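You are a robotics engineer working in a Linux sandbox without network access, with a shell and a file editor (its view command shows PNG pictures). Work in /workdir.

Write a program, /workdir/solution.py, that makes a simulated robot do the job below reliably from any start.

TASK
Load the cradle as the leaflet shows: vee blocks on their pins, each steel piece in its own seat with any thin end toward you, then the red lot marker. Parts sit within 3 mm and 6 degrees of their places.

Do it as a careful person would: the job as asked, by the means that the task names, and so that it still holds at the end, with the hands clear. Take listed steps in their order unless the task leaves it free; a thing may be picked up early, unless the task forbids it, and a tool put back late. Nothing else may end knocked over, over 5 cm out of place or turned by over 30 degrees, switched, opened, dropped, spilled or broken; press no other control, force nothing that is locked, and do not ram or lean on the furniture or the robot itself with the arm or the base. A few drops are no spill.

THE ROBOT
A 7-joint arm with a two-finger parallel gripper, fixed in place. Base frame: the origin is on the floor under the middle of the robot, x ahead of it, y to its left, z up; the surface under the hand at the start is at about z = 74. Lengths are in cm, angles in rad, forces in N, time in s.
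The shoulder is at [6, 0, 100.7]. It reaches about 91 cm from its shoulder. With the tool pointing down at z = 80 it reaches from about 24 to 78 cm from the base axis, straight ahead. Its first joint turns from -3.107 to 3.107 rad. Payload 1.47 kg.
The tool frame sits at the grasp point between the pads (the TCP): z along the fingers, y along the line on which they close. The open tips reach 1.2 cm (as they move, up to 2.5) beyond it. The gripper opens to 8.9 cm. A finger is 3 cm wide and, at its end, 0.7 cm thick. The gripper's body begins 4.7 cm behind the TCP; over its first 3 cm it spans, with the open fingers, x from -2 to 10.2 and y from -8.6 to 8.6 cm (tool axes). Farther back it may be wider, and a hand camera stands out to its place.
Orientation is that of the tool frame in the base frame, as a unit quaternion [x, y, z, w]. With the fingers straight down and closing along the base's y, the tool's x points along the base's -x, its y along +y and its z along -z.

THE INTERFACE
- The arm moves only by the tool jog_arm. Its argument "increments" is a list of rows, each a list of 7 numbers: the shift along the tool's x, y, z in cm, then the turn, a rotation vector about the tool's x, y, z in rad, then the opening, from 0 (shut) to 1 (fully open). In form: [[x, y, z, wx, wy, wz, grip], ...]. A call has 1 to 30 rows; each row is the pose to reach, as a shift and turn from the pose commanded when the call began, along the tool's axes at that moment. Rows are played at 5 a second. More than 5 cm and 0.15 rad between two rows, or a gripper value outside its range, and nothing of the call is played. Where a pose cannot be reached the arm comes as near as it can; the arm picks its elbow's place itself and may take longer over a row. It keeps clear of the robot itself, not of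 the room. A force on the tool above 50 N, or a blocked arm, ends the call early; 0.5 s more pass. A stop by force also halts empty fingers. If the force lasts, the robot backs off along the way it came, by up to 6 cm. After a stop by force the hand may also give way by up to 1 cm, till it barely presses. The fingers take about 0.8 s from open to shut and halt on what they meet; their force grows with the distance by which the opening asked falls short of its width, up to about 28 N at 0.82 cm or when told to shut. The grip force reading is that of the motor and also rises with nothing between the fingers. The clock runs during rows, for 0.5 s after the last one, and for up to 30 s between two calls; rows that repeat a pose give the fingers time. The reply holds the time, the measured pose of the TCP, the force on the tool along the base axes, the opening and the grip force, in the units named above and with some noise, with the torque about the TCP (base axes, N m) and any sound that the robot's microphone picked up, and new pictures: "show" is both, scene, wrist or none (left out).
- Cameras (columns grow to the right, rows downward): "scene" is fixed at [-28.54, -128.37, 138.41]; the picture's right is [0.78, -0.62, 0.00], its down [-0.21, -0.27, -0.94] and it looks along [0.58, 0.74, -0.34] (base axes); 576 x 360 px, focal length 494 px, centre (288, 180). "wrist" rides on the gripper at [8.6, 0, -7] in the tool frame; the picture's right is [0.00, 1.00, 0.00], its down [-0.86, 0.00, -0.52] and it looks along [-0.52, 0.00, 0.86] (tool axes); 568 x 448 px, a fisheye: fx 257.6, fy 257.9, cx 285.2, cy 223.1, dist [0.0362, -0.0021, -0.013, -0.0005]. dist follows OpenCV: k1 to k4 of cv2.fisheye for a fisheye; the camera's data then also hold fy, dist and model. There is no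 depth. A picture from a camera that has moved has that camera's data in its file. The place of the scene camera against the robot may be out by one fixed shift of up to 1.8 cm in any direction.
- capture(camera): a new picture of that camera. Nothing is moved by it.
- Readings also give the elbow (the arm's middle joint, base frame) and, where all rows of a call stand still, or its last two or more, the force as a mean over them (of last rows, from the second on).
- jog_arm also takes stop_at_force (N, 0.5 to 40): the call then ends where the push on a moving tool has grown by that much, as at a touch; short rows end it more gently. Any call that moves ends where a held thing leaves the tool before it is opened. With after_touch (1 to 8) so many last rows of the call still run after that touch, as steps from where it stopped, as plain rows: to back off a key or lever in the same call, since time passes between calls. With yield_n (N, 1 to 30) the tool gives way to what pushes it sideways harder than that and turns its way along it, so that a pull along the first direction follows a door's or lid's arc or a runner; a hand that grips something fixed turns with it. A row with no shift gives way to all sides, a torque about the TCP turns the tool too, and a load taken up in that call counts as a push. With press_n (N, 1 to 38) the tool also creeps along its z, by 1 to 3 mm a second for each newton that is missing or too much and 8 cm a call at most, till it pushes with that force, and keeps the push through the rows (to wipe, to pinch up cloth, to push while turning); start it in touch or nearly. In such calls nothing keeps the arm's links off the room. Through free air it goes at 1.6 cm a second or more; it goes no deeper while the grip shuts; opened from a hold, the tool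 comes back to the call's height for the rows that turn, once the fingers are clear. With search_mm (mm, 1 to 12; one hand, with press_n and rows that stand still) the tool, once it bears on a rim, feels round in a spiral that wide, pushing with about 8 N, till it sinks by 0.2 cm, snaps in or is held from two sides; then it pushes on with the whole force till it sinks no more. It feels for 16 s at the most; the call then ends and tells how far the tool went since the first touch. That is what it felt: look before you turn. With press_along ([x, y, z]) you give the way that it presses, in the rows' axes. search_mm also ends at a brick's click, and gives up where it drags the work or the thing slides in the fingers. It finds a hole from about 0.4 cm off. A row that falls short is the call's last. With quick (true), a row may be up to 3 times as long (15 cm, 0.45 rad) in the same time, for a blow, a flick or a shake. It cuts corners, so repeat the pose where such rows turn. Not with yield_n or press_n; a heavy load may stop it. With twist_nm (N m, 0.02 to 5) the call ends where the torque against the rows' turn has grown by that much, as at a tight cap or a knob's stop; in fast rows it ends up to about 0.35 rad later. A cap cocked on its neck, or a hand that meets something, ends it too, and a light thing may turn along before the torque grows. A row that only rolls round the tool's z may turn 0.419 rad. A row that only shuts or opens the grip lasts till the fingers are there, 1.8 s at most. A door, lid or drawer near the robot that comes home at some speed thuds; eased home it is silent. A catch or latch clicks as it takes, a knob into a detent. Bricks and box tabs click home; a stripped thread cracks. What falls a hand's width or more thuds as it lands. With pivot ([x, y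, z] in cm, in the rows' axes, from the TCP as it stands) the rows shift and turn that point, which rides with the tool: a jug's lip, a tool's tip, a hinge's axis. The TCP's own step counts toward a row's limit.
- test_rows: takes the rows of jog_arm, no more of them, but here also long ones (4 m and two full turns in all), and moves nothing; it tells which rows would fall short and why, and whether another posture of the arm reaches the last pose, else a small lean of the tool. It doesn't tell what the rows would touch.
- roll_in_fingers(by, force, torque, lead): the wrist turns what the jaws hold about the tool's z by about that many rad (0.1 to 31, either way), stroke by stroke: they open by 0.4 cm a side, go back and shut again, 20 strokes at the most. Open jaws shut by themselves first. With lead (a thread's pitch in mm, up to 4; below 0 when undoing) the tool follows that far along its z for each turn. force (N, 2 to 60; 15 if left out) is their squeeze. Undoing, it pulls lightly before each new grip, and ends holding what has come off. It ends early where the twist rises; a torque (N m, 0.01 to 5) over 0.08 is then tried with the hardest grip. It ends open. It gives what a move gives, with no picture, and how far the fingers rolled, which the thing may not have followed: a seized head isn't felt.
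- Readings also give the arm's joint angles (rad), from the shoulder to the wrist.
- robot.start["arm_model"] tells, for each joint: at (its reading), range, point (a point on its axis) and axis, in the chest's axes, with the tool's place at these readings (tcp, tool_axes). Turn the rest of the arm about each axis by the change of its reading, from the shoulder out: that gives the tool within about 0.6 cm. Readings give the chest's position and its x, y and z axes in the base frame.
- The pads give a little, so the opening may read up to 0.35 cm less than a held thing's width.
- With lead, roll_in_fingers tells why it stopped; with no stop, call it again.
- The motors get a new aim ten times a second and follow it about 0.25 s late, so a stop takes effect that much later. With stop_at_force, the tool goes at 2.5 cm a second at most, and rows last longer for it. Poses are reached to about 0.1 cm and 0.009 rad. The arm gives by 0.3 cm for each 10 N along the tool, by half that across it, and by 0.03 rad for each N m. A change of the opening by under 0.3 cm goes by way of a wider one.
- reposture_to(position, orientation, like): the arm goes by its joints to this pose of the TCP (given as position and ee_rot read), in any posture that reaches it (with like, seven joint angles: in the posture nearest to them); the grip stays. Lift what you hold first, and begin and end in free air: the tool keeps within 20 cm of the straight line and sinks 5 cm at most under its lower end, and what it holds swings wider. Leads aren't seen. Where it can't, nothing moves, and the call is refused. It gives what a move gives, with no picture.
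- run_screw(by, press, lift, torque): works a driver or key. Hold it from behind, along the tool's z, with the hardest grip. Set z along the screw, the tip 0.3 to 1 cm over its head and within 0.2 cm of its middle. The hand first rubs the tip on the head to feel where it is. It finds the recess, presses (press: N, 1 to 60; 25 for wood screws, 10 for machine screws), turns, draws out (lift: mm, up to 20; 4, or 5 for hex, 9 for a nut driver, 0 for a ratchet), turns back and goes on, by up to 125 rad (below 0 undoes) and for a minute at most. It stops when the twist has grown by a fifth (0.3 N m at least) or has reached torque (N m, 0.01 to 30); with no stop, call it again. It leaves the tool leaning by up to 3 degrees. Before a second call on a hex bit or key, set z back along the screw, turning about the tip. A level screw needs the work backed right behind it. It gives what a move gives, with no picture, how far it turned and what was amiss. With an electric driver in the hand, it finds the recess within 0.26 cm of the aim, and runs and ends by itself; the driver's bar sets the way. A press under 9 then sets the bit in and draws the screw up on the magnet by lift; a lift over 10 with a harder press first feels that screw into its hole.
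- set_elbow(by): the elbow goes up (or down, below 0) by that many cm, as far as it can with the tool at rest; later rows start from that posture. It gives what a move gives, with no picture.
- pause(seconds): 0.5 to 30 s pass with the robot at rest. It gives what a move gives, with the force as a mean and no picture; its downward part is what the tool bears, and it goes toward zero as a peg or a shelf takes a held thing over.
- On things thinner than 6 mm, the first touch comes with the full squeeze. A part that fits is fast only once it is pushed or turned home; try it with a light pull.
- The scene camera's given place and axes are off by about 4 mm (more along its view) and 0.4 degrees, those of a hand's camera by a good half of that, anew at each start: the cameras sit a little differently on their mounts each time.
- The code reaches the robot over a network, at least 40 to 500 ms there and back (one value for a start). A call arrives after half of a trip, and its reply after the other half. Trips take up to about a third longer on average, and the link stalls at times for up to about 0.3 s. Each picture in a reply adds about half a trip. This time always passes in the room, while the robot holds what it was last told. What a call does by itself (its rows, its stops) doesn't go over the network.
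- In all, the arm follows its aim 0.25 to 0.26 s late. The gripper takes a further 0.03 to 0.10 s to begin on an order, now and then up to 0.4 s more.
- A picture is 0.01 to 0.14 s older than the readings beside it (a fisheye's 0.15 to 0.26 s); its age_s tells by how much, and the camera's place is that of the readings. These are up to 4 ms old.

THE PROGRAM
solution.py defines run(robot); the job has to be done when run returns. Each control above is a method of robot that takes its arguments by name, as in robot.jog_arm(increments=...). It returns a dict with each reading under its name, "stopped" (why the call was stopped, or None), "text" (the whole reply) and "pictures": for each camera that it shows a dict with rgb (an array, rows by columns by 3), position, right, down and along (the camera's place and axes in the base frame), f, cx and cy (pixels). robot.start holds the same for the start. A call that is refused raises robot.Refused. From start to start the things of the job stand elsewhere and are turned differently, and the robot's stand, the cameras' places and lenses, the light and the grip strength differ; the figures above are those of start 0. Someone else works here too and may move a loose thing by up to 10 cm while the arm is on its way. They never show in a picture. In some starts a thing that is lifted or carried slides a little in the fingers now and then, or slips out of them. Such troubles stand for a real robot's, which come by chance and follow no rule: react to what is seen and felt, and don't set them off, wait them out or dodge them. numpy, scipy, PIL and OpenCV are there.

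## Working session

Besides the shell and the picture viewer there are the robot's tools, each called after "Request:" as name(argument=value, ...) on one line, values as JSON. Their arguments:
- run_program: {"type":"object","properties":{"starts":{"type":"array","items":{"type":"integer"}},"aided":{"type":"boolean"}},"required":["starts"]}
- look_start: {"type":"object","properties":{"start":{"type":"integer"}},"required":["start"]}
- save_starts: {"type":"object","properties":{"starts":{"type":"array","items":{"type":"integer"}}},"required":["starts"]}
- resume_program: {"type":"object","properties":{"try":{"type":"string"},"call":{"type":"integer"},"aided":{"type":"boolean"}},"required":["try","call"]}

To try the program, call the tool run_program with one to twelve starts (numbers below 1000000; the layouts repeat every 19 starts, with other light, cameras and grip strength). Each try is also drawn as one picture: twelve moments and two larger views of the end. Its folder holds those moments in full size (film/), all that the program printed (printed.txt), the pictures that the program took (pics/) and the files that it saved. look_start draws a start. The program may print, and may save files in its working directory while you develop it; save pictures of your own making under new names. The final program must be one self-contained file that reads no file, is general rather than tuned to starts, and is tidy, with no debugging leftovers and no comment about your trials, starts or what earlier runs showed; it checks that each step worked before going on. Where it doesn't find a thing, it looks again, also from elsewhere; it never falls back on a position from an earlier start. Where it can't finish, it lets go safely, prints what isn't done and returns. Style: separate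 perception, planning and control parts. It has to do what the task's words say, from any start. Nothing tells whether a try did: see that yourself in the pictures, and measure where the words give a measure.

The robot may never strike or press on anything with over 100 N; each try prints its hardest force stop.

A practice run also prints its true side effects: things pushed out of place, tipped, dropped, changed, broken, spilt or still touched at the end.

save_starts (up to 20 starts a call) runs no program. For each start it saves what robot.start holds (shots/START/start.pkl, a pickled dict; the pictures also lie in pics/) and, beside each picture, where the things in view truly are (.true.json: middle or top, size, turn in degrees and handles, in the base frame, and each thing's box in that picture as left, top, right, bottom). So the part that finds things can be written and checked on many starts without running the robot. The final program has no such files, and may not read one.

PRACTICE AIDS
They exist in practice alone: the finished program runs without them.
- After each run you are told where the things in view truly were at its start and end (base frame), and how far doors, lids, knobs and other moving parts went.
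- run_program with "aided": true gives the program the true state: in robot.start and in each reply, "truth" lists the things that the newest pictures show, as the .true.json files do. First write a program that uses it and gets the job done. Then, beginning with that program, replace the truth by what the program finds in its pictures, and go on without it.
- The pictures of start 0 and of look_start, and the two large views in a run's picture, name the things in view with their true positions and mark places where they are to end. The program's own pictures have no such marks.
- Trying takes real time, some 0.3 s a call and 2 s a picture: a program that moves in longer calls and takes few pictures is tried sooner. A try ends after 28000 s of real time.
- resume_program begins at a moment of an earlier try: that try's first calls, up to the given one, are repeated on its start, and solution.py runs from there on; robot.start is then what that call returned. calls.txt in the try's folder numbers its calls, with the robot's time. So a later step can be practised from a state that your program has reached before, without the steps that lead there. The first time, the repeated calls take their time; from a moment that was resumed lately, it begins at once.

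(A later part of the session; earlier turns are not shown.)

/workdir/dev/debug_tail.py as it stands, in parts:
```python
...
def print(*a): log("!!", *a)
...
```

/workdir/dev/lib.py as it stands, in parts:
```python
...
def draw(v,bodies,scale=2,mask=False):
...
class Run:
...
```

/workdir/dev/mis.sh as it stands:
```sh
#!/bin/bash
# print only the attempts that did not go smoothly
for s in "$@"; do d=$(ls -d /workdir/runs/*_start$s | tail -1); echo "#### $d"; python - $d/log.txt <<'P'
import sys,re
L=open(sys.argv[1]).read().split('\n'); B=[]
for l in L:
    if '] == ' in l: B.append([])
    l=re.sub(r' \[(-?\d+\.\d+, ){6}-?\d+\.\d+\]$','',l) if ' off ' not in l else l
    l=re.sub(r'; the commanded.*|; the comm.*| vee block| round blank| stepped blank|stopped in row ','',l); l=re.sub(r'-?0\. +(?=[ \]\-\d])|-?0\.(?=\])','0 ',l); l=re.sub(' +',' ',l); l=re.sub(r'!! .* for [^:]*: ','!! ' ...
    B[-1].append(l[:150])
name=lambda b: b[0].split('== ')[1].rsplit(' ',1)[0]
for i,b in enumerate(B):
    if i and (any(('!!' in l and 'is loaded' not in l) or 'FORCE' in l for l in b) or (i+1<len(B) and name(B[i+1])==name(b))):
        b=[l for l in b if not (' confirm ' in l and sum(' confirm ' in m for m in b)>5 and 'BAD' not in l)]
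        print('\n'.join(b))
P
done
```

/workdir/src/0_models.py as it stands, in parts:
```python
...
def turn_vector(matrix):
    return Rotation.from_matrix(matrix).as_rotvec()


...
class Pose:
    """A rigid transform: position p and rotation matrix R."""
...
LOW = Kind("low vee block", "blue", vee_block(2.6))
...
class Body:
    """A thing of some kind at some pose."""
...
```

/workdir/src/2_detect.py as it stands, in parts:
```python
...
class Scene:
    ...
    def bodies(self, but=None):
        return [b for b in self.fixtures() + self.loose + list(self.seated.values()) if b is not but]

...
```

Request:
run_program(starts=[0,1,2,3,5,6,9,10,11,13,14,15], aided=true)

```text
start 0: the program ran to its end; ended at 974 s after 361 calls; force stops 0; side effects: none; picture: runs/018_start0/film.png
truly, at the start (base frame, cm): low vee block middle [81.9, 17.7, 75.3], turned 5.0 degrees; low vee block middle [40.4, 26.6, 75.3], turned -179.0 degrees; low vee block middle [46.3, 10.3, 75.3], turned -131.0 degrees; low vee block middle [72.9, 18.6, 75.3], turned 76.0 degrees; low vee block middle [42.1, 2.0, 75.3], turned -54.0 degrees; low vee block middle [67.2, 29.7, 75.3], turned 126.0 degrees; low vee block middle [48.1, -6.5, 75.3], turned 161.0 degrees; high vee block middle [37.0, -7.4, 75.6], turned -131.0 degrees; high vee block middle [64.4, 19.2, 75.6], turned -83.0 degrees; low vee block middle [57.1, 13.8, 75.3], turned -5.0 degrees; lot marker middle [48.9, 0.7, 76.2], turned 173.0 degrees; dark round blank middle [64.5, -33.4, 75.7], turned -116.0 degrees; bright round blank middle [46.0, -17.4, 75.3], turned 126.0 degrees; rusty stepped blank middle [68.2, -18.8, 75.5], turned 1.0 degrees; rusty stepped blank middle [40.6, -32.0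, 75.5], turned 127.0 degrees; flanged shaft middle [64.1, -52.5, 75.7], turned 67.0 degrees
truly, at the end (base frame, cm): low vee block middle [54.9, -4.8, 77.7], turned 90.0 degrees; low vee block middle [54.9, 1.4, 77.7], turned -90.0 degrees; low vee block middle [63.3, -17.2, 77.7], turned -90.0 degrees; low vee block middle [63.3, -23.4, 77.7], turned 90.0 degrees; low vee block middle [63.3, -11.0, 77.7], turned 90.0 degrees; low vee block middle [54.9, -23.4, 77.7], turned 90.0 degrees; low vee block middle [63.3, -4.8, 77.7], turned -90.0 degrees; high vee block middle [54.9, -11.0, 78.0], turned -90.0 degrees; high vee block middle [54.9, -17.2, 78.0], turned 90.0 degrees; low vee block middle [63.3, 1.4, 77.7], turned 90.0 degrees; dark round blank middle [59.3, 1.4, 79.6], turned -90.0 degrees; bright round blank middle [59.2, -4.8, 79.5], turned 90.0 degrees; rusty stepped blank middle [59.2, -11.0, 79.7], turned -90.0 degrees; rusty stepped blank middle [59.2, -17.2, 79.7], turned -90.0 degrees; flanged shaft middle [59.1, -23.4, 79.4], turned -90.0 degrees; leaflet middle [85.9, -13.5, 87.3], turned -80.0 degrees
3 mishaps; [164] !! The cradle is loaded.

start 1: the program ran to its end; ended at 579 s after 244 calls; force stops 0; side effects: none; picture: runs/018_start1/film.png
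truly, at the start (base frame, cm): low vee block middle [48.4, 30.8, 75.3], turned 5.0 degrees; low vee block middle [41.2, -10.0, 75.3], turned -105.0 degrees; low vee block middle [40.9, 22.6, 75.3], turned -139.0 degrees; low vee block middle [66.2, 15.0, 75.3], turned 15.0 degrees; low vee block middle [40.1, -2.7, 75.3], turned 0.0 degrees; low vee block middle [45.9, 12.8, 75.3], turned -127.0 degrees; low vee block middle [56.8, 21.8, 75.3], turned 111.0 degrees; high vee block middle [75.4, 19.9, 75.6], turned 159.0 degrees; high vee block middle [50.9, 19.1, 75.6], turned 43.0 degrees; low vee block middle [66.4, 24.6, 75.3], turned -128.0 degrees; lot marker middle [70.4, -11.2, 76.2], turned 133.0 degrees; dark round blank middle [65.9, -50.2, 76.7], turned -152.0 degrees; bright round blank middle [43.0, -32.0, 75.3], turned 107.0 degrees; rusty stepped blank middle [43.6, -25.7, 75.5], turned 90.0 degrees; rusty stepped blank middle [50.2, -57.7, 76.3], turned -169.0 degrees; flanged shaft middle [58.5, -47.6, 76.6], turned 17.0 degrees
truly, at the end (base frame, cm): low vee block middle [54.9, -23.4, 77.7], turned 90.0 degrees; low vee block middle [63.3, -4.8, 77.7], turned 90.0 degrees; low vee block middle [54.9, 1.4, 77.7], turned -90.0 degrees; low vee block middle [63.3, 1.4, 77.7], turned 90.0 degrees; low vee block middle [63.3, -11.0, 77.7], turned 90.0 degrees; low vee block middle [63.3, -17.2, 77.7], turned -90.0 degrees; low vee block middle [63.3, -23.4, 77.7], turned 90.0 degrees; high vee block middle [54.9, -17.2, 78.0], turned -90.0 degrees; high vee block middle [54.9, -11.0, 78.0], turned 90.0 degrees; low vee block middle [54.9, -4.8, 77.7], turned -90.0 degrees; lot marker middle [59.1, 6.0, 78.6], turned -136.0 degrees; dark round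 blank middle [59.1, 1.4, 79.6], turned -90.0 degrees; bright round blank middle [59.1, -4.8, 79.5], turned 90.0 degrees; rusty stepped blank middle [59.1, -11.0, 79.7], turned -90.0 degrees; rusty stepped blank middle [59.1, -17.2, 79.7], turned -90.0 degrees; flanged shaft middle [59.3, -23.4, 79.4], turned -90.0 degrees
1 mishaps; [115] !! The cradle is loaded.

start 2: the program ran to its end; ended at 840 s after 256 calls; force stops 0; side effects: none; picture: runs/018_start2/film.png
truly, at the start (base frame, cm): low vee block middle [48.3, 2.5, 75.3], turned -36.0 degrees; low vee block middle [59.2, -17.0, 75.3], turned 8.0 degrees; low vee block middle [34.6, -12.4, 75.3], turned -50.0 degrees; low vee block middle [30.9, 14.0, 75.3], turned -105.0 degrees; low vee block middle [30.1, -22.4, 75.3], turned -88.0 degrees; low vee block middle [60.2, -7.0, 75.3], turned 0.0 degrees; low vee block middle [59.3, 1.9, 75.3], turned 101.0 degrees; high vee block middle [27.7, -7.0, 75.6], turned 69.0 degrees; high vee block middle [40.1, 5.0, 75.6], turned 75.0 degrees; low vee block middle [63.9, 15.0, 75.3], turned 169.0 degrees; lot marker middle [66.9, 2.6, 76.2], turned 96.0 degrees; dark round blank middle [63.3, -58.0, 75.4], turned 176.0 degrees; bright round blank middle [30.9, -61.7, 76.7], turned -1.0 degrees; rusty stepped blank middle [55.5, -54.4, 76.3], turned -17.0 degrees; rusty stepped blank middle [27.1, -41.9, 75.5], turned 12.0 degrees; flanged shaft middle [37.5, -38.3, 75.4], turned -139.0 degrees
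truly, at the end (base frame, cm): 
1 mishaps; [72] !! Not done: low vee block for far pins 1, low vee block for far

start 3: the program ran to its end; ended at 686 s after 287 calls; force stops 0; side effects: none; picture: runs/018_start3/film.png
truly, at the start (base frame, cm): low vee block middle [38.2, -4.6, 75.3], turned -67.0 degrees; low vee block middle [49.9, 24.0, 75.3], turned -71.0 degrees; low vee block middle [34.1, 7.1, 75.3], turned -104.0 degrees; low vee block middle [39.8, 4.8, 75.3], turned 52.0 degrees; low vee block middle [56.7, 12.0, 75.3], turned -68.0 degrees; low vee block middle [45.3, 17.8, 75.3], turned -167.0 degrees; low vee block middle [36.1, 14.6, 75.3], turned 88.0 degrees; high vee block middle [28.5, 1.5, 75.6], turned -115.0 degrees; high vee block middle [59.9, 28.8, 75.6], turned 122.0 degrees; low vee block middle [40.5, 22.9, 75.3], turned -153.0 degrees; lot marker middle [59.3, -6.2, 76.2], turned -71.0 degrees; dark round blank middle [50.8, -49.8, 76.8], turned 4.0 degrees; bright round blank middle [35.2, -35.2, 75.3], turned -50.0 degrees; rusty stepped blank middle [58.1, -38.9, 75.5], turned 2.0 degrees; rusty stepped blank middle [38.5, -51.9, 76.9], turned 4.0 degrees; flanged shaft middle [33.7, -15.1, 75.4], turned -55.0 degrees
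truly, at the end (base frame, cm): low vee block middle [44.9, -28.4, 77.7], turned -90.0 degrees; low vee block middle [53.3, -22.2, 77.7], turned -90.0 degrees; low vee block middle [53.3, -16.0, 77.7], turned 90.0 degrees; low vee block middle [44.9, -3.6, 77.7], turned -90.0 degrees; low vee block middle [53.3, -28.4, 77.7], turned 90.0 degrees; high vee block middle [44.9, -16.0, 78.0], turned -90.0 degrees; high vee block middle [44.9, -22.2, 78.0], turned -90.0 degrees; low vee block middle [44.9, -9.8, 77.7], turned -90.0 degrees; lot marker middle [49.1, 1.0, 78.6], turned -176.0 degrees; dark round blank middle [49.1, -3.6, 79.6], turned 90.0 degrees; bright round blank middle [49.1, -9.8, 79.5], turned 90.0 degrees; rusty stepped blank middle [49.0, -16.0, 79.7], turned -90.0 degrees; rusty stepped blank middle [49.1, -22.2, 79.7], turned -90.0 degrees; flanged shaft middle [49.2, -28.4, 79.4], turned -90.0 degrees; leaflet middle [77.4, -10.7, 87.3], turned -82.0 degrees; notched board middle [44.7, -50.2, 74.9], turned 4.0 degrees
3 mishaps; [132] !! The cradle is loaded.

start 5: the program ran to its end; ended at 651 s after 277 calls; force stops 0; side effects: none; picture: runs/018_start5/film.png
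truly, at the start (base frame, cm): low vee block middle [37.3, 60.8, 75.3], turned -119.0 degrees; low vee block middle [54.8, 25.1, 75.3], turned 59.0 degrees; low vee block middle [46.8, 56.2, 75.3], turned 121.0 degrees; low vee block middle [32.4, 60.1, 75.3], turned 85.0 degrees; low vee block middle [44.8, 49.2, 75.3], turned -107.0 degrees; low vee block middle [32.7, 30.9, 75.3], turned -18.0 degrees; low vee block middle [54.1, 32.3, 75.3], turned 130.0 degrees; high vee block middle [30.1, 49.9, 75.6], turned 93.0 degrees; high vee block middle [28.3, 22.9, 75.6], turned -170.0 degrees; low vee block middle [53.7, 43.9, 75.3], turned 149.0 degrees; lot marker middle [53.2, 66.3, 76.2], turned -67.0 degrees; dark round blank middle [33.3, 1.6, 75.4], turned -11.0 degrees; bright round blank middle [30.8, 14.9, 75.3], turned -97.0 degrees; rusty stepped blank middle [41.7, -15.1, 76.1], turned -91.0 degrees; rusty stepped blank middle [31.8, -22.7, 76.0], turned -166.0 degrees; flanged shaft middle [63.6, -11.1, 75.4], turned -134.0 degrees
truly, at the end (base frame, cm): low vee block middle [39.9, 6.6, 77.7], turned -90.0 degrees; low vee block middle [48.3, 25.2, 77.7], turned 90.0 degrees; low vee block middle [39.9, 31.4, 77.7], turned 91.0 degrees; low vee block middle [39.9, 25.2, 77.7], turned 90.0 degrees; low vee block middle [48.3, 6.6, 77.7], turned -90.0 degrees; low vee block middle [48.3, 19.0, 77.7], turned 90.0 degrees; low vee block middle [48.3, 31.4, 77.7], turned 90.0 degrees; high vee block middle [39.9, 12.8, 78.0], turned 90.0 degrees; high vee block middle [39.9, 19.0, 78.0], turned -90.0 degrees; low vee block middle [48.3, 12.8, 77.7], turned -90.0 degrees; lot marker middle [44.1, 36.0, 78.6], turned -34.0 degrees; dark round blank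 middle [44.2, 31.4, 79.6], turned -90.0 degrees; bright round blank middle [44.2, 25.2, 79.5], turned -90.0 degrees; rusty stepped blank middle [44.1, 12.8, 79.7], turned -90.0 degrees; rusty stepped blank middle [44.0, 19.0, 79.7], turned -90.0 degrees; flanged shaft middle [44.3, 6.6, 79.4], turned -90.0 degrees
0 mishaps; [123] !! The cradle is loaded.

start 6: the program ran to its end; ended at 720 s after 280 calls; force stops 0; side effects: none; picture: runs/018_start6/film.png
truly, at the start (base frame, cm): low vee block middle [42.0, -12.5, 75.3], turned 161.0 degrees; low vee block middle [42.2, 7.9, 75.3], turned -61.0 degrees; low vee block middle [54.2, 14.1, 75.3], turned -161.0 degrees; low vee block middle [59.6, 3.7, 75.3], turned 107.0 degrees; low vee block middle [36.3, 24.8, 75.3], turned -35.0 degrees; low vee block middle [35.4, 12.9, 75.3], turned 25.0 degrees; high vee block middle [70.3, 20.3, 75.6], turned 105.0 degrees; high vee block middle [42.1, 0.4, 75.6], turned -70.0 degrees; low vee block middle [33.8, -12.9, 75.3], turned -60.0 degrees; lot marker middle [38.5, -5.5, 76.2], turned 123.0 degrees; dark round blank middle [57.0, -46.4, 75.4], turned -92.0 degrees; bright round blank middle [35.0, -69.1, 75.3], turned -82.0 degrees; rusty stepped blank middle [57.5, -62.8, 76.1], turned 159.0 degrees; rusty stepped blank middle [37.6, -34.9, 75.5], turned -160.0 degrees; flanged shaft middle [39.5, -53.7, 76.0], turned -94.0 degrees
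truly, at the end (base frame, cm): low vee block middle [58.3, -27.2, 77.7], turned 90.0 degrees; low vee block middle [49.9, -33.4, 77.7], turned 90.0 degrees; low vee block middle [58.3, -33.4, 77.7], turned -90.0 degrees; low vee block middle [49.9, -14.8, 77.7], turned 90.0 degrees; low vee block middle [49.9, -8.6, 77.7], turned 90.0 degrees; high vee block middle [49.9, -27.2, 78.0], turned 90.0 degrees; high vee block middle [49.9, -21.0, 78.0], turned 90.0 degrees; low vee block middle [58.3, -21.0, 77.7], turned 90.0 degrees; lot marker middle [54.1, -4.0, 78.6], turned -179.0 degrees; dark round blank middle [54.1, -8.6, 79.6], turned -90.0 degrees; bright round blank middle [54.1, -14.8, 79.5], turned -90.0 degrees; rusty stepped blank middle [53.9, -27.2, 79.7], turned -90.0 degrees; rusty stepped blank middle [54.1, -21.0, 79.7], turned -90.0 degrees; flanged shaft middle [54.3, -33.4, 79.4], turned -90.0 degrees; leaflet middle [74.8, -16.7, 87.3], turned -90.0 degrees; notched board middle [46.9, -54.2, 74.9], turned -7.0 degrees
1 mishaps; [120] !! The cradle is loaded.

start 9: the program ran to its end; ended at 1080 s after 317 calls; force stops 0; side effects: none; picture: runs/018_start9/film.png
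truly, at the start (base frame, cm): low vee block middle [67.9, -8.2, 75.3], turned -130.0 degrees; low vee block middle [42.1, 14.5, 75.3], turned -93.0 degrees; low vee block middle [40.0, -18.1, 75.3], turned 64.0 degrees; low vee block middle [59.1, 4.3, 75.3], turned 157.0 degrees; low vee block middle [34.0, 11.7, 75.3], turned 41.0 degrees; low vee block middle [60.7, -13.3, 75.3], turned 88.0 degrees; low vee block middle [49.4, 20.7, 75.3], turned 100.0 degrees; high vee block middle [33.1, -10.7, 75.6], turned -123.0 degrees; high vee block middle [38.3, 1.9, 75.6], turned 166.0 degrees; low vee block middle [79.8, 11.6, 75.3], turned -118.0 degrees; lot marker middle [50.5, 7.7, 76.2], turned 111.0 degrees; dark round blank middle [55.3, -58.5, 76.6], turned 10.0 degrees; bright round blank middle [40.5, -30.1, 75.3], turned -40.0 degrees; rusty stepped blank middle [60.9, -54.1, 76.9], turned 8.0 degrees; rusty stepped blank middle [68.5, -56.4, 75.5], turned -4.0 degrees; flanged shaft middle [41.7, -45.8, 75.8], turned 66.0 degrees
truly, at the end (base frame, cm): low vee block middle [58.3, -27.2, 77.7], turned -90.0 degrees; low vee block middle [58.3, -21.0, 77.7], turned -90.0 degrees; low vee block middle [58.3, -33.4, 77.7], turned 90.0 degrees; low vee block middle [49.9, -33.4, 77.7], turned 90.0 degrees; low vee block middle [49.9, -8.6, 77.7], turned 90.0 degrees; high vee block middle [49.9, -21.0, 78.0], turned -90.0 degrees; high vee block middle [49.9, -27.2, 78.0], turned -90.0 degrees; low vee block middle [49.9, -14.8, 77.7], turned -90.0 degrees; lot marker middle [54.1, -4.0, 78.6], turned -174.0 degrees; dark round blank middle [54.3, -8.6, 79.6], turned 90.0 degrees; bright round blank middle [54.0, -14.8, 79.5], turned 90.0 degrees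; rusty stepped blank middle [54.1, -21.0, 79.7], turned -90.0 degrees; rusty stepped blank middle [54.2, -27.2, 79.7], turned -90.0 degrees; flanged shaft middle [54.3, -33.4, 79.4], turned -90.0 degrees; leaflet middle [82.2, -15.5, 87.3], turned -88.0 degrees; notched board middle [48.5, -54.8, 74.9], turned 8.0 degrees
4 mishaps; [141] !! The cradle is loaded.

start 10: the program ran to its end; ended at 670 s after 286 calls; force stops 0; side effects: none; picture: runs/018_start10/film.png
truly, at the start (base frame, cm): low vee block middle [27.2, 1.2, 75.3], turned 77.0 degrees; low vee block middle [63.6, -13.3, 75.3], turned -59.0 degrees; low vee block middle [79.3, 7.7, 75.3], turned -32.0 degrees; low vee block middle [67.7, 5.0, 75.3], turned 176.0 degrees; low vee block middle [57.4, 13.8, 75.3], turned -147.0 degrees; low vee block middle [32.7, -2.7, 75.3], turned 163.0 degrees; low vee block middle [51.4, 2.7, 75.3], turned 16.0 degrees; high vee block middle [37.9, 22.5, 75.6], turned -16.0 degrees; high vee block middle [69.6, 21.5, 75.6], turned 56.0 degrees; low vee block middle [58.9, -0.4, 75.3], turned 109.0 degrees; lot marker middle [39.8, -6.9, 76.2], turned -26.0 degrees; dark round blank middle [33.2, -37.7, 75.4], turned 163.0 degrees; bright round blank middle [43.8, -63.0, 75.3], turned 95.0 degrees; rusty stepped blank middle [65.0, -51.5, 75.5], turned 13.0 degrees; rusty stepped blank middle [30.9, -23.6, 75.5], turned -131.0 degrees; flanged shaft middle [53.8, -43.7, 75.4], turned 91.0 degrees
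truly, at the end (base frame, cm): low vee block middle [44.9, -8.6, 77.7], turned 90.0 degrees; low vee block middle [53.3, -14.8, 77.7], turned 90.0 degrees; low vee block middle [44.9, -33.4, 77.7], turned -90.0 degrees; low vee block middle [53.3, -33.4, 77.7], turned 90.0 degrees; low vee block middle [44.9, -14.8, 77.7], turned -90.0 degrees; low vee block middle [53.3, -27.2, 77.7], turned -90.0 degrees; low vee block middle [53.3, -21.0, 77.7], turned 90.0 degrees; high vee block middle [44.9, -21.0, 78.0], turned 90.0 degrees; high vee block middle [44.9, -27.2, 78.0], turned 90.0 degrees; lot marker middle [49.1, -4.0, 78.6], turned 61.0 degrees; dark round blank middle [49.2, -8.6, 79.6], turned -90.0 degrees; bright round blank middle [49.1, -14.8, 79.5], turned 90.0 degrees; rusty stepped blank middle [49.1, -27.2, 79.7], turned -90.0 degrees; rusty stepped blank middle [49.1, -21.0, 79.7], turned -90.0 degrees; flanged shaft middle [49.2, -33.4, 79.4], turned 90.0 degrees; leaflet middle [77.4, -21.3, 87.3], turned -89.0 degrees
3 mishaps; [127] !! The cradle is loaded.

start 11: the program ran to its end; ended at 613 s after 258 calls; force stops 0; side effects: none; picture: runs/018_start11/film.png
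truly, at the start (base frame, cm): low vee block middle [68.7, 18.8, 75.3], turned 114.0 degrees; low vee block middle [58.2, 16.4, 75.3], turned -75.0 degrees; low vee block middle [68.6, -0.2, 75.3], turned 19.0 degrees; low vee block middle [83.0, 32.2, 75.3], turned 53.0 degrees; low vee block middle [47.6, 27.9, 75.3], turned 3.0 degrees; low vee block middle [66.7, 12.2, 75.3], turned 170.0 degrees; low vee block middle [52.7, 21.7, 75.3], turned -68.0 degrees; high vee block middle [42.1, 11.3, 75.6], turned -14.0 degrees; high vee block middle [46.6, 1.4, 75.6], turned 33.0 degrees; low vee block middle [41.3, 20.8, 75.3], turned 10.0 degrees; lot marker middle [51.6, 33.4, 76.2], turned -14.0 degrees; dark round blank middle [47.1, -49.9, 76.6], turned -178.0 degrees; bright round blank middle [45.8, -39.6, 75.9], turned -98.0 degrees; rusty stepped blank middle [69.0, -36.6, 75.5], turned -11.0 degrees; rusty stepped blank middle [36.6, -26.1, 75.5], turned 171.0 degrees; flanged shaft middle [53.8, -32.5, 75.4], turned 85.0 degrees
truly, at the end (base frame, cm): low vee block middle [63.3, -17.2, 77.7], turned -90.0 degrees; low vee block middle [63.3, -11.0, 77.7], turned -90.0 degrees; low vee block middle [63.3, 1.4, 77.7], turned 90.0 degrees; low vee block middle [54.9, -23.4, 77.7], turned 90.0 degrees; low vee block middle [54.9, -4.8, 77.7], turned 90.0 degrees; low vee block middle [63.3, -4.8, 77.7], turned -90.0 degrees; low vee block middle [63.3, -23.4, 77.7], turned -90.0 degrees; high vee block middle [54.9, -17.2, 78.0], turned 90.0 degrees; high vee block middle [54.9, -11.0, 78.0], turned 90.0 degrees; low vee block middle [54.9, 1.4, 77.7], turned 90.0 degrees; lot marker middle [59.1, 6.0, 78.6], turned 45.0 degrees; dark round blank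 middle [59.1, 1.4, 79.6], turned -90.0 degrees; bright round blank middle [59.1, -4.8, 79.5], turned -90.0 degrees; rusty stepped blank middle [59.2, -17.2, 79.7], turned -90.0 degrees; rusty stepped blank middle [59.1, -11.0, 79.7], turned -90.0 degrees; flanged shaft middle [59.3, -23.4, 79.4], turned -90.0 degrees
0 mishaps; [121] !! The cradle is loaded.

start 13: the program ran to its end; ended at 734 s after 275 calls; force stops 0; side effects: none; picture: runs/018_start13/film.png
truly, at the start (base frame, cm): low vee block middle [59.2, 32.2, 75.3], turned 108.0 degrees; low vee block middle [44.5, 20.0, 75.3], turned 81.0 degrees; low vee block middle [34.2, 34.9, 75.3], turned -99.0 degrees; low vee block middle [55.4, 43.1, 75.3], turned -96.0 degrees; low vee block middle [49.1, 54.4, 75.3], turned -119.0 degrees; low vee block middle [64.3, 49.4, 75.3], turned 70.0 degrees; low vee block middle [64.0, 23.0, 75.3], turned 80.0 degrees; high vee block middle [39.1, 28.3, 75.6], turned -145.0 degrees; high vee block middle [74.9, 39.3, 75.6], turned 40.0 degrees; low vee block middle [47.1, 34.0, 75.3], turned 158.0 degrees; lot marker middle [42.4, 13.0, 76.2], turned -38.0 degrees; dark round blank middle [62.5, -1.5, 75.4], turned 175.0 degrees; bright round blank middle [40.0, -30.8, 76.7], turned 14.0 degrees; rusty stepped blank middle [35.8, -10.5, 75.5], turned -55.0 degrees; rusty stepped blank middle [32.9, 6.6, 75.5], turned 164.0 degrees; flanged shaft middle [64.1, -31.2, 75.8], turned -72.0 degrees
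truly, at the end (base frame, cm): low vee block middle [58.3, 9.0, 77.7], turned 90.0 degrees; low vee block middle [58.3, 15.2, 77.7], turned 90.0 degrees; low vee block middle [58.3, -3.4, 77.7], turned -90.0 degrees; low vee block middle [49.9, 21.4, 77.7], turned -90.0 degrees; low vee block middle [49.9, -3.4, 77.7], turned -90.0 degrees; low vee block middle [49.9, 15.2, 77.7], turned 90.0 degrees; low vee block middle [58.3, 21.4, 77.7], turned 90.0 degrees; high vee block middle [49.9, 9.0, 78.0], turned -90.0 degrees; high vee block middle [49.9, 2.8, 78.0], turned 90.0 degrees; low vee block middle [58.3, 2.8, 77.7], turned -90.0 degrees; lot marker middle [54.1, 26.1, 78.6], turned 37.0 degrees; dark round blank middle [54.2, 21.4, 79.6], turned 90.0 degrees; bright round blank middle [54.2, 15.2, 79.5], turned 90.0 degrees; rusty stepped blank middle [54.1, 2.8, 79.7], turned -90.0 degrees; rusty stepped blank middle [54.2, 9.0, 79.7], turned -90.0 degrees; flanged shaft middle [54.2, -3.4, 79.4], turned -90.0 degrees
1 mishaps; [118] !! The cradle is loaded.

start 14: the program ran to its end; ended at 771 s after 325 calls; force stops 0; side effects: none; picture: runs/018_start14/film.png
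truly, at the start (base frame, cm): low vee block middle [45.9, 15.8, 75.3], turned 5.0 degrees; low vee block middle [69.0, 21.3, 75.3], turned -29.0 degrees; low vee block middle [82.6, 17.3, 75.3], turned 53.0 degrees; low vee block middle [44.8, 37.1, 75.3], turned 116.0 degrees; low vee block middle [58.3, 39.3, 75.3], turned 117.0 degrees; low vee block middle [54.5, 6.7, 75.3], turned 117.0 degrees; low vee block middle [76.2, 29.7, 75.3], turned -166.0 degrees; high vee block middle [53.7, 25.7, 75.6], turned 16.0 degrees; high vee block middle [75.6, 14.4, 75.6], turned 164.0 degrees; low vee block middle [65.2, 29.2, 75.3], turned 89.0 degrees; lot marker middle [47.6, -3.5, 76.2], turned -71.0 degrees; dark round blank middle [70.4, -28.2, 75.4], turned -94.0 degrees; bright round blank middle [51.0, -24.6, 75.3], turned 49.0 degrees; rusty stepped blank middle [80.8, -43.7, 75.5], turned 118.0 degrees; rusty stepped blank middle [50.1, -51.7, 75.7], turned -17.0 degrees; flanged shaft middle [58.6, -40.8, 76.6], turned 0.0 degrees
truly, at the end (base frame, cm): low vee block middle [68.3, -5.9, 77.7], turned 90.0 degrees; low vee block middle [68.3, 0.2, 77.7], turned 90.0 degrees; low vee block middle [59.9, -18.4, 77.7], turned 90.0 degrees; low vee block middle [59.9, 0.2, 77.7], turned 90.0 degrees; low vee block middle [59.9, 6.4, 77.7], turned 90.0 degrees; low vee block middle [68.3, 6.5, 77.7], turned -90.0 degrees; low vee block middle [68.3, -18.4, 77.7], turned -90.0 degrees; high vee block middle [59.9, -12.2, 78.0], turned 90.0 degrees; high vee block middle [59.9, -6.0, 78.0], turned -90.0 degrees; low vee block middle [68.3, -12.1, 77.7], turned 90.0 degrees; lot marker middle [64.1, 11.0, 78.6], turned 19.0 degrees; dark round blank middle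 [64.0, 6.4, 79.6], turned -90.0 degrees; bright round blank middle [64.1, 0.2, 79.5], turned 90.0 degrees; rusty stepped blank middle [64.2, -12.2, 79.7], turned -90.0 degrees; rusty stepped blank middle [64.2, -6.0, 79.7], turned -90.0 degrees; flanged shaft middle [64.1, -18.4, 79.4], turned -90.0 degrees
3 mishaps; [145] !! The cradle is loaded.

start 15: the program ran to its end; ended at 627 s after 257 calls; force stops 0; side effects: none; picture: runs/018_start15/film.png
truly, at the start (base frame, cm): low vee block middle [64.8, 6.8, 75.3], turned 133.0 degrees; low vee block middle [52.7, 17.1, 75.3], turned 124.0 degrees; low vee block middle [37.7, 39.4, 75.3], turned -158.0 degrees; low vee block middle [64.0, -0.4, 75.3], turned -80.0 degrees; low vee block middle [40.4, -6.7, 75.3], turned -62.0 degrees; low vee block middle [62.1, 32.2, 75.3], turned -144.0 degrees; low vee block middle [43.7, 37.1, 75.3], turned 75.0 degrees; high vee block middle [40.4, 11.7, 75.6], turned -20.0 degrees; high vee block middle [44.0, 23.8, 75.6], turned 131.0 degrees; low vee block middle [34.1, 24.7, 75.3], turned 86.0 degrees; lot marker middle [35.6, 1.7, 76.2], turned -39.0 degrees; dark round blank middle [55.3, -38.5, 76.8], turned 0.0 degrees; bright round blank middle [40.8, -26.4, 75.3], turned 82.0 degrees; rusty stepped blank middle [69.3, -36.7, 75.5], turned 23.0 degrees; rusty stepped blank middle [61.9, -26.7, 75.7], turned -178.0 degrees; flanged shaft middle [49.1, -38.3, 76.6], turned 0.0 degrees
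truly, at the end (base frame, cm): low vee block middle [58.3, 6.4, 77.7], turned 90.0 degrees; low vee block middle [58.3, -12.2, 77.7], turned -90.0 degrees; low vee block middle [49.9, -18.4, 77.7], turned -90.0 degrees; low vee block middle [58.3, 0.2, 77.7], turned 90.0 degrees; low vee block middle [58.3, -6.0, 77.7], turned 90.0 degrees; low vee block middle [49.9, 6.4, 77.7], turned -90.0 degrees; low vee block middle [49.9, 0.2, 77.7], turned 90.0 degrees; high vee block middle [49.9, -6.0, 78.0], turned 90.0 degrees; high vee block middle [49.9, -12.2, 78.0], turned -90.0 degrees; low vee block middle [58.3, -18.4, 77.7], turned 90.0 degrees; lot marker middle [54.1, 11.0, 78.6], turned 51.0 degrees; dark round blank middle [54.3, 6.4, 79.6], turned 90.0 degrees; bright round blank middle [54.1, 0.2, 79.5], turned 90.0 degrees; rusty stepped blank middle [54.2, -12.2, 79.7], turned -90.0 degrees; rusty stepped blank middle [54.2, -6.0, 79.7], turned -90.0 degrees; flanged shaft middle [54.3, -18.4, 79.4], turned -90.0 degrees
0 mishaps; [119] !! The cradle is loaded.
```

```bash
cd /workdir && head -20 runs/018_start2/log.txt | cut -c1-200; tail -3 runs/018_start2/log.txt | cut -c1-200; dev/mis.sh 10; grep -n -A14 "== flanged" runs/018_start10/log.txt | cut -c1-190; grep "confirm seat 5" runs/018_*/log.txt
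```

```text
[0] == low vee block for far pins 1 0.0
[11] touch [ 0.04  0.06 -0.04]
[11] survey [ 49.06 -25.84  73.97] [ 0.25 -0.21  0.22 -0.    0.    0.    0.    0.08 -0.3  -0.24] []
[11] == low vee block for far pins 1 56.8
[12] measure low vee block 0.9 [ 0.01 -0.05  0.  ]
[12] grasp low vee block 0.3 [-0.31 55.85 76.97  0.    0.   -2.69] 4.2 2.0 at [10.2  8.9  1.3] up [-0. -0.  1.] in [0.  0.  1.7]
[13] measure low vee block 0.84 [-0.01 -0.05 -0.  ]
[13] shut 1.99 [-0.7, 0.6, 0.7] [ 0.01 -0.12  0.12] [0.396, 0.77, -0.81, 1.827, 0.721, 0.867, 2.234]
[14] held [0.4  0.4  0.84] [-0.   -0.    1.41] 3.08
[15] held [0.44 0.95 0.95] [-0.36  0.    0.32] 0.21
[15] park 22.1 [ 0.24 48.4  78.49  0.14 -0.04 -1.81] [-0.02 -0.1   0.1 ]
[16] measure low vee block 0.94 [ 0.   -0.12 -0.  ]
[16] == low vee block for far pins 1 108.6
[17] measure low vee block 0.93 [-0.01 -0.13 -0.  ]
[17] grasp low vee block 22.8 [ 0.29 49.1  76.83 -0.94  0.28 -1.86] 4.2 2.0 at [ 4.  37.7  1.3] up [ 0.  0. -1.] in [-0.04 -0.    2.73]
[18] measure low vee block 0.66 [-0.01  0.01 -0.  ]
[18] shut 2.02 [-0.6, -0.4, -0.6] [ 0.01 -0.03  0.09] [0.953, 0.859, -0.415, 1.653, -0.48, 1.318, 2.428]
[19] held [0.72 0.92 0.92] [-0.17  0.    0.25] 0.07
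[19] park 13.3 [ 0.21 48.15 78.3   0.65 -0.14 -1.78] [-0.    0.01  0.48]
[20] measure low vee block 0.87 [0.01 0.48 0.  ]
[72] == low vee block for far pins 1 839.3
[72] !! Not done: low vee block for far pins 1, low vee block for far pins 2, low vee block for far pins 3, low vee block for far pins 4, low vee block for far pins 5, low vee block for near pins 1, l
[72] cpu 42
#### /workdir/runs/018_start10
[11] == low for far pins 1 52.3
[12] measure low 0.88 [-0.02 -0.01 0 ]
[12] grasp low 0.1 [-0.01 53. 76.97 0 0 -1.23] 4.2 2.0 at [ 9.9 20.6 1.3] up [0 0 1.] in [ 0 0 1.7]
[13] measure low 0.78 [-0.05 0.07 0 ]
[13] shut 1.99 [0.3, 0.1, -0.4] [-0.2 -0.14 0.08]
[13] !! 11: the held thing left the tool
[46] == low for near pins 2 248.5
[47] measure low 0.87 [-0.04 -0.01 0 ]
[47] grasp low 0.0 [ 0.26 53.22 76.97 0 0 0.3 ] 4.2 2.0 at [ 8.2 34.8 1.3] up [0 0 1.] in [0 0 1.7]
[48] measure low 0.78 [ 0.02 -0.02 0 ]
[48] shut 1.99 [-0.3, 0.2, 0.6] [ 0.08 -0.09 0.08]
[48] !! 15: the held thing left the tool
[105] == lot marker for the end pin 577.0
[110] measure lot marker 0.87 [ 0.09 -0.02 0 ]
[110] grasp lot marker 0.3 [-0.2 34.65 77.87 0 0 -0.06] 4.8 2.6 at [-9.2 14.1 2.1] up [0 0 1.] in [ 0 0 1.77]
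[111] measure lot marker 0.0 [ 0.11 -0.02 0 ]
[111] !! it is not between the fingers
161:[98] == flanged shaft for seat 5 543.2
162-[101] measure flanged shaft 0.7 [ 0.03 -0.02  0.07]
163-[101] grasp flanged shaft 2.5 [-0.73 65.05 77.24  0.04 -0.02  1.01] 3.0 2.4 at [  4.7 -22.7   1.5] up [ 1.   -0.01 -0.04] in [-0.52  0.    1.74]
164-[102] measure flanged shaft 0.56 [ 0.04  0.01 -0.  ]
165-[102] shut 2.36 [-0.4, 1.5, 0.6] [-0.14  0.11 -0.13] [-0.311, 0.944, -0.637, 1.377, 0.654, 1.007, -1.36]
166-[103] held [0.64 0.64 0.64] [-0.01  0.04  0.  ] 0.0
167-[103] down [-0.01 -0.    0.14] [0.068, 0.634, -0.824, 1.869, 0.59, 0.902, -1.038]
168-[104] home 0.63 [-0.1  -0.01  0.  ]
169-[105] confirm seat 5 0.71 [-0.06 -0.    0.  ] 0.002 
170-[105] == lot marker for the end pin 577.0
171-[109] confirm far pins 1 0.78 [ 0.02 -0.05  0.02] 0.005 
172-[109] confirm far pins 2 0.73 [ 0.02 -0.02  0.05] 0.012 
173-[109] confirm far pins 3 0.76 [0.   0.01 0.02] 0.008 
174-[109] confirm far pins 4 0.68 [ 0.04 -0.01  0.02] 0.007 
175-[109] confirm far pins 5 0.74 [ 0.05 -0.    0.01] 0.005 
runs/018_start0/log.txt:[151] confirm seat 5 0.67 [-0.12  0.03 -0.  ] 0.0 
runs/018_start0/log.txt:[155] confirm seat 5 0.62 [-0.12  0.05  0.01] 0.001 
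runs/018_start0/log.txt:[164] confirm seat 5 0.56 [-0.14 -0.03  0.01] 0.001 
runs/018_start1/log.txt:[102] confirm seat 5 0.7 [ 0.05 -0.    0.  ] 0.001 
runs/018_start1/log.txt:[106] confirm seat 5 0.61 [ 0.1  -0.02  0.01] 0.002 
runs/018_start1/log.txt:[115] confirm seat 5 0.61 [0.11 0.   0.01] 0.003 
runs/018_start10/log.txt:[105] confirm seat 5 0.71 [-0.06 -0.    0.  ] 0.002 
runs/018_start10/log.txt:[109] confirm seat 5 0.62 [-0.05  0.03  0.01] 0.001 
runs/018_start10/log.txt:[115] confirm seat 5 0.63 [-0.04  0.02  0.01] 0.002 
runs/018_start10/log.txt:[127] confirm seat 5 0.63 [-0.04  0.02  0.01] 0.001 
runs/018_start11/log.txt:[97] confirm seat 5 0.71 [0.05 0.03 0.  ] 0.001 
runs/018_start11/log.txt:[101] confirm seat 5 0.64 [0.11 0.03 0.01] 0.002 
runs/018_start11/log.txt:[110] confirm seat 5 0.63 [0.11 0.03 0.01] 0.0 
runs/018_start11/log.txt:[121] confirm seat 5 0.64 [0.1  0.02 0.01] 0.001 
runs/018_start13/log.txt:[105] confirm seat 5 0.74 [0.01 0.01 0.  ] 0.001 
runs/018_start13/log.txt:[109] confirm seat 5 0.62 [-0.02  0.03  0.01] 0.002 
runs/018_start13/log.txt:[118] confirm seat 5 0.59 [-0.01  0.01  0.01] 0.001 
runs/018_start14/log.txt:[132] confirm seat 5 0.7 [-0.1  -0.04  0.  ] 0.001 
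runs/018_start14/log.txt:[136] confirm seat 5 0.66 [-0.08 -0.07  0.01] 0.001 
runs/018_start14/log.txt:[145] confirm seat 5 0.65 [-0.08 -0.07  0.  ] 0.001 
runs/018_start15/log.txt:[95] confirm seat 5 0.67 [0.14 0.   0.  ] 0.0 
runs/018_start15/log.txt:[99] confirm seat 5 0.65 [0.13 0.   0.01] 0.002 
runs/018_start15/log.txt:[110] confirm seat 5 0.63 [0.1  0.01 0.01] 0.001 
runs/018_start15/log.txt:[119] confirm seat 5 0.64 [ 0.12 -0.    0.01] 0.002 
runs/018_start3/log.txt:[119] confirm seat 5 0.68 [-0.02  0.01  0.  ] 0.001 
runs/018_start3/log.txt:[123] confirm seat 5 0.64 [ 0.01 -0.05  0.01] 0.0 
runs/018_start3/log.txt:[132] confirm seat 5 0.65 [ 0.03 -0.07  0.01] 0.001 
runs/018_start5/log.txt:[99] confirm seat 5 0.7 [ 0.07 -0.02  0.  ] 0.001 
runs/018_start5/log.txt:[103] confirm seat 5 0.69 [ 0.09 -0.03  0.01] 0.002 
runs/018_start5/log.txt:[114] confirm seat 5 0.69 [ 0.1  -0.02  0.02] 0.002 
runs/018_start5/log.txt:[123] confirm seat 5 0.71 [ 0.1  -0.03  0.01] 0.001 
runs/018_start6/log.txt:[107] confirm seat 5 0.71 [ 0.02 -0.04  0.  ] 0.001 
runs/018_start6/log.txt:[111] confirm seat 5 0.64 [ 0.05 -0.03  0.01] 0.001 
runs/018_start6/log.txt:[120] confirm seat 5 0.64 [ 0.07 -0.01  0.01] 0.001 
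runs/018_start9/log.txt:[128] confirm seat 5 0.7 [ 0.04 -0.01  0.  ] 0.002 
runs/018_start9/log.txt:[132] confirm seat 5 0.67 [ 0.06 -0.04  0.  ] 0.002 
runs/018_start9/log.txt:[141] confirm seat 5 0.65 [0.05 0.   0.01] 0.001 
```

```bash
cd /workdir && cat dev/show.py; ls runs/018_start10 runs/018_start10/film
```

```text
from lib import *
# show.py run pic pic ...
r=Run(int(sys.argv[1]) if '_' not in sys.argv[1] else sys.argv[1]); ims=[]
for i in map(int,sys.argv[2:]):
    B=[]
    if len(r.shots[i-1])>4 and r.shots[i-1][4]: sc=r.scene(i); B=sc.loose+list(sc.seated.values())
    im=draw(r[i],B,1 if len(sys.argv)>4 else 1.5); cv2.putText(im,str(i),(5,20),0,.7,(0,255,255),2); ims.append(im[:int(im.shape[0]*.86),int(im.shape[1]*.06):-int(im.shape[1]*.06)])
n=min(3,len(ims)); ims+=[ims[0]*0]*(-len(ims)%n)
cv2.imwrite('/workdir/tmp/m1.png',np.vstack([np.hstack(ims[i:i+n]) for i in range(0,len(ims),n)]))
runs/018_start10:
calls.txt
film
film.png
log.txt
pics
printed.txt
shots.pkl
solution.py

runs/018_start10/film:
00_0s.png
01_30s.png
02_63s.png
03_97s.png
04_125s.png
05_164s.png
06_208s.png
07_258s.png
08_324s.png
09_447s.png
10_562s.png
11_670s.png
```

```bash
cd /workdir/dev && cat > t28.py <<'E'
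from lib import *
r=Run('018_start10'); r2=Run('018_start2')
a=r[105].picture['rgb'][:,:,::-1]; b=r[127].picture['rgb'][:,:,::-1]
v=r2[14]; L=r2.shots[14][6]; L0=r2.shots[13][6]
c=draw(v,[Body(LOW,v.tool@Pose(L[1],L[2]))],1); d=r2[15].picture['rgb'][:,:,::-1]
cv2.imwrite('../tmp/m1.png',np.vstack([np.hstack([a,b]),np.hstack([c,d])]))
E
python t28.py; sed -n 20,75p ../runs/018_start2/log.txt | cut -c1-170
```

```text
[20] measure low vee block 0.87 [0.01 0.48 0.  ]
[20] == low vee block for far pins 1 148.1
[21] measure low vee block 0.83 [ 0.01 -0.23 -0.  ]
[21] grasp low vee block 4.9 [ 0.3  49.28 76.99 -1.03  0.32 -1.87] 4.2 2.0 at [ 4.  38.3  2.2] up [1. 0. 0.] in [0.26 0.   2.24]
[22] measure low vee block 0.66 [-0.02 -0.04  0.  ]
[22] shut 2.0 [-0.1, 0.3, -0.4] [-0.03  0.02  0.05] [0.969, 0.937, -0.408, 1.562, -0.508, 1.426, 2.443]
[23] held [0.82 0.82 0.82] [ 0.01 -0.01  0.  ] -0.0
[23] down [0.08 0.07 0.99] [0.007, 0.314, -0.113, 2.189, -0.73, 0.723, -1.089]
[23]   off [ 0.55  0.66 -0.03] [0.   0.   0.01] 2.0 [0.01, 0.326, -0.101, 2.171, -0.723, 0.73, -1.094]
[23] felt [0.58 0.62 0.96]
[24] held [0.85 0.85 0.85] [ 0.01 -0.    0.  ] -0.0
[24] down [ 0.1  -0.13  0.88] [-0.005, 0.319, -0.108, 2.185, -0.719, 0.721, -1.108]
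[24]   off [-0.53 -0.88  0.09] [ 0.01 -0.   -0.  ] 2.0 [-0.021, 0.305, -0.115, 2.204, -0.724, 0.703, -1.119]
[24]   text he tool went since the first touch: [-0.5, -0.86, 0.1] chest position: [-0.0, 0.0, 100.7] chest axes: [[1.0, 0.0, 0.0001], [0.0, 1.0, 0.0], [-0.0001, 0.0, 1.0
[24] felt [-0.47 -0.97  0.97]
[25] held [0.71 0.76 0.76] [-0.05 -0.02 -0.03] -0.03
[25] down [0.03 0.08 1.04] [-0.016, 0.309, -0.099, 2.19, -0.7, 0.712, -1.121]
[25]   off [ 0.18  1.   -0.88] [ 0.01  0.   -0.  ] 2.0 stopped in row 5: it sank and bears again, or is held from two sides; 
[25]   text 0, 0.0, 0.0], [0.0, 1.0, 0.0], [0.0, 0.0, 1.0]] stopped in row 5: it sank and bears again, or is held from two sides; the commanded pose is now the measured o
[25] felt [0.21 1.08 0.16]
[26] home 0.07 [-0.1   0.01 -0.  ]
[27] held [0.73 0.86 0.86] [0.04 0.   0.07] 0.01
[27] down [ 0.02 -0.17  0.82] [-0.017, 0.312, -0.103, 2.194, -0.714, 0.707, -1.11]
[27]   off [0.43 0.97 0.14] [0. 0. 0.] 2.0 [-0.007, 0.319, -0.089, 2.175, -0.702, 0.73, -1.107]
[27]   text ent since the first touch: [0.45, 0.96, 0.14] chest position: [-0.01, 0.01, 100.7] chest axes: [[1.0, 0.0, 0.0002], [0.0, 1.0, -0.0001], [-0.0002, 0.0001, 1.0
[27] felt [0.44 0.73 0.97]
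[28] held [0.21 0.75 0.75] [-0.14  0.03 -0.1 ] 0.0
[28] park 0.7 [ 0.24 48.4  77.28  0.46 -0.11 -1.81] [-0.17 -0.05  0.12]
[29] measure low vee block 0.79 [-0.02  0.03 -0.  ]
[29] == low vee block for far pins 1 266.0
[30] measure low vee block 0.83 [-0.04 -0.04  0.  ]
[30] grasp low vee block 0.1 [ 0.25 48.36 76.97 -0.   -0.    1.33] 4.2 2.0 at [ 3.8 38.   1.3] up [0. 0. 1.] in [ 0.  -0.   1.7]
[31] measure low vee block 0.76 [ 0.02 -0.02 -0.  ]
[31] shut 2.02 [-0.3, -0.1, 0.9] [0.   0.12 0.06] [0.047, 0.386, 0.202, 2.182, -0.133, 0.59, -1.229]
[32] held [0.78 0.78 0.78] [-0.01 -0.01 -0.  ] 0.0
[32] down [-0.04 -0.04  0.9 ] [-0.344, 0.321, 0.068, 2.147, -0.033, 0.681, -1.822]
[32] felt [ 0.35 -0.01  0.92]
[33] held [0.72 0.74 0.74] [-0.03 -0.03  0.06] -0.0
[33] down [ 0.02 -0.08  0.84] [-0.351, 0.325, 0.075, 2.142, -0.035, 0.682, -1.819]
[33]   off [0.19 0.99 0.11] [ 0. -0.  0.] 2.02 [-0.34, 0.319, 0.086, 2.147, -0.038, 0.682, -1.798]
[33]   text ent since the first touch: [0.18, 0.99, 0.12] chest position: [-0.01, 0.01, 100.7] chest axes: [[1.0, 0.0, 0.0002], [0.0, 1.0, -0.0001], [-0.0002, 0.0001, 1.0
[33] felt [0.19 0.84 0.97]
[34] held [0.78 0.78 0.78] [-0.01 -0.   -0.  ] 0.0
[34] down [ 0.01 -0.07  0.86] [-0.358, 0.318, 0.08, 2.155, -0.03, 0.665, -1.819]
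[34]   off [-0.55 -0.76  0.1 ] [ 0.   -0.    0.01] 2.02 [-0.379, 0.307, 0.082, 2.169, -0.023, 0.66, -1.85]
[34] felt [-0.54 -0.73  0.95]
[35] held [0.79 0.79 0.79] [ 0.01 -0.01  0.  ] -0.0
[35] down [ 0.11 -0.06  0.86] [-0.361, 0.323, 0.086, 2.147, -0.038, 0.672, -1.817]
[35]   off [-0.52 -0.9   0.09] [-0.   -0.01 -0.  ] 2.02 [-0.38, 0.311, 0.084, 2.164, -0.033, 0.658, -1.838]
[35]   text  tool went since the first touch: [-0.52, -0.87, 0.12] chest position: [-0.0, 0.0, 100.7] chest axes: [[1.0, 0.0, 0.0001], [0.0, 1.0, 0.0], [-0.0001, 0.0, 1.0
[35] felt [-0.41 -0.96  0.95]
[36] held [0.4  0.78 0.86] [ 0.88 -0.02 -0.05] 1.37
[36] park 12.1 [ 0.28 48.24 77.61 -0.2  -0.05 -1.32] [ 0.06 -0.05  0.25]
[37] measure low vee block 0.57 [ 0.08 -0.07 -0.  ]
[37] == low vee block for far pins 1 387.1
[38] measure low vee block 0.36 [ 0.12 -0.42  0.  ]
```

View /workdir/tmp/m1.png

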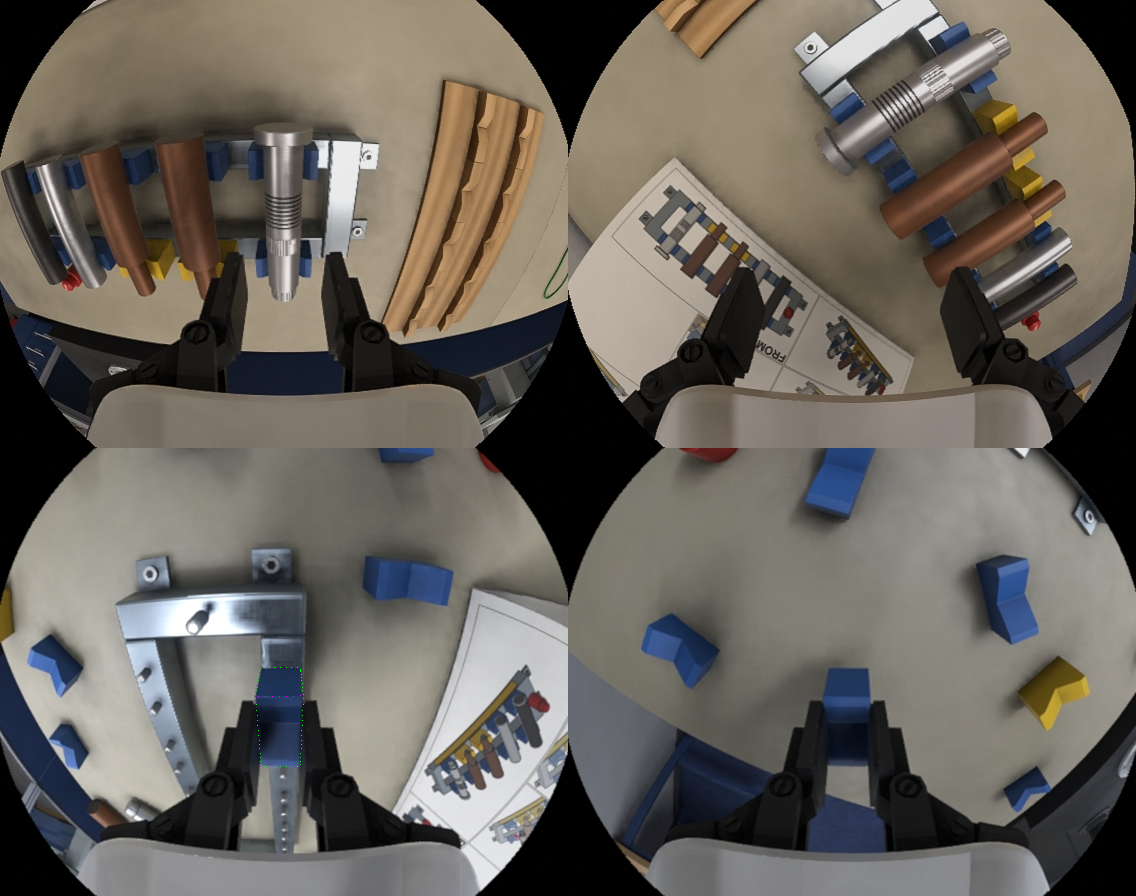

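```bash
cd /workdir/dev && cat > t28.py <<'E'
from lib import *
r=Run('018_start2'); ims=[]
for i in (13,14,16,17,19,20,21,23,26,29,30,32):
    im=r[i].picture['rgb'][100:380,144:424,::-1].copy(); cv2.putText(im,str(i),(5,20),0,.7,(0,255,255),2); ims.append(im)
cv2.imwrite('../tmp/m1.png',np.vstack([np.hstack(ims[i:i+4]) for i in (0,4,8)]))
print(r.bodies[0].pose.p, turn_vector(r.bodies[0].pose.R), r.cam.error)
for i in (13,14,16,17,20,21,29,30): print(i,[(t['centre'],t['yaw'],t['size']) for t in r.shots[i-1][5] if 'low' in t['name'] and np.linalg.norm(np.subtract(t['centre'],r.shots[i-1][1]))<12][:1], [t for t in r.shots[i-1][5] if 'crad' in t['name']][:i==14])
E
python t28.py
```

```text
[ 49.063 -25.845  73.97 ] [-0. -0.  0.] [ 0.249 -0.208  0.219 -0.001  0.001  0.003  0.001  0.081 -0.3   -0.24 ]
13 [([59.2, -17.0, 75.3], 8.0, [4.4, 2.0, 2.6])] []
14 [([53.2, -13.4, 79.2], -90.0, [4.4, 2.0, 2.6])] []
16 [([53.0, 11.8, 75.3], 90.0, [4.4, 2.0, 2.6])] []
17 [([53.0, 11.8, 75.3], 90.0, [4.4, 2.0, 2.6])] []
20 [([48.3, 2.5, 75.3], -36.0, [4.4, 2.0, 2.6])] []
21 [([53.1, 12.4, 76.2], 90.0, [4.4, 2.0, 2.6])] []
29 [([48.3, 2.5, 75.3], -36.0, [4.4, 2.0, 2.6])] []
30 [([52.9, 12.0, 75.3], -90.0, [4.4, 2.0, 2.6])] []
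```

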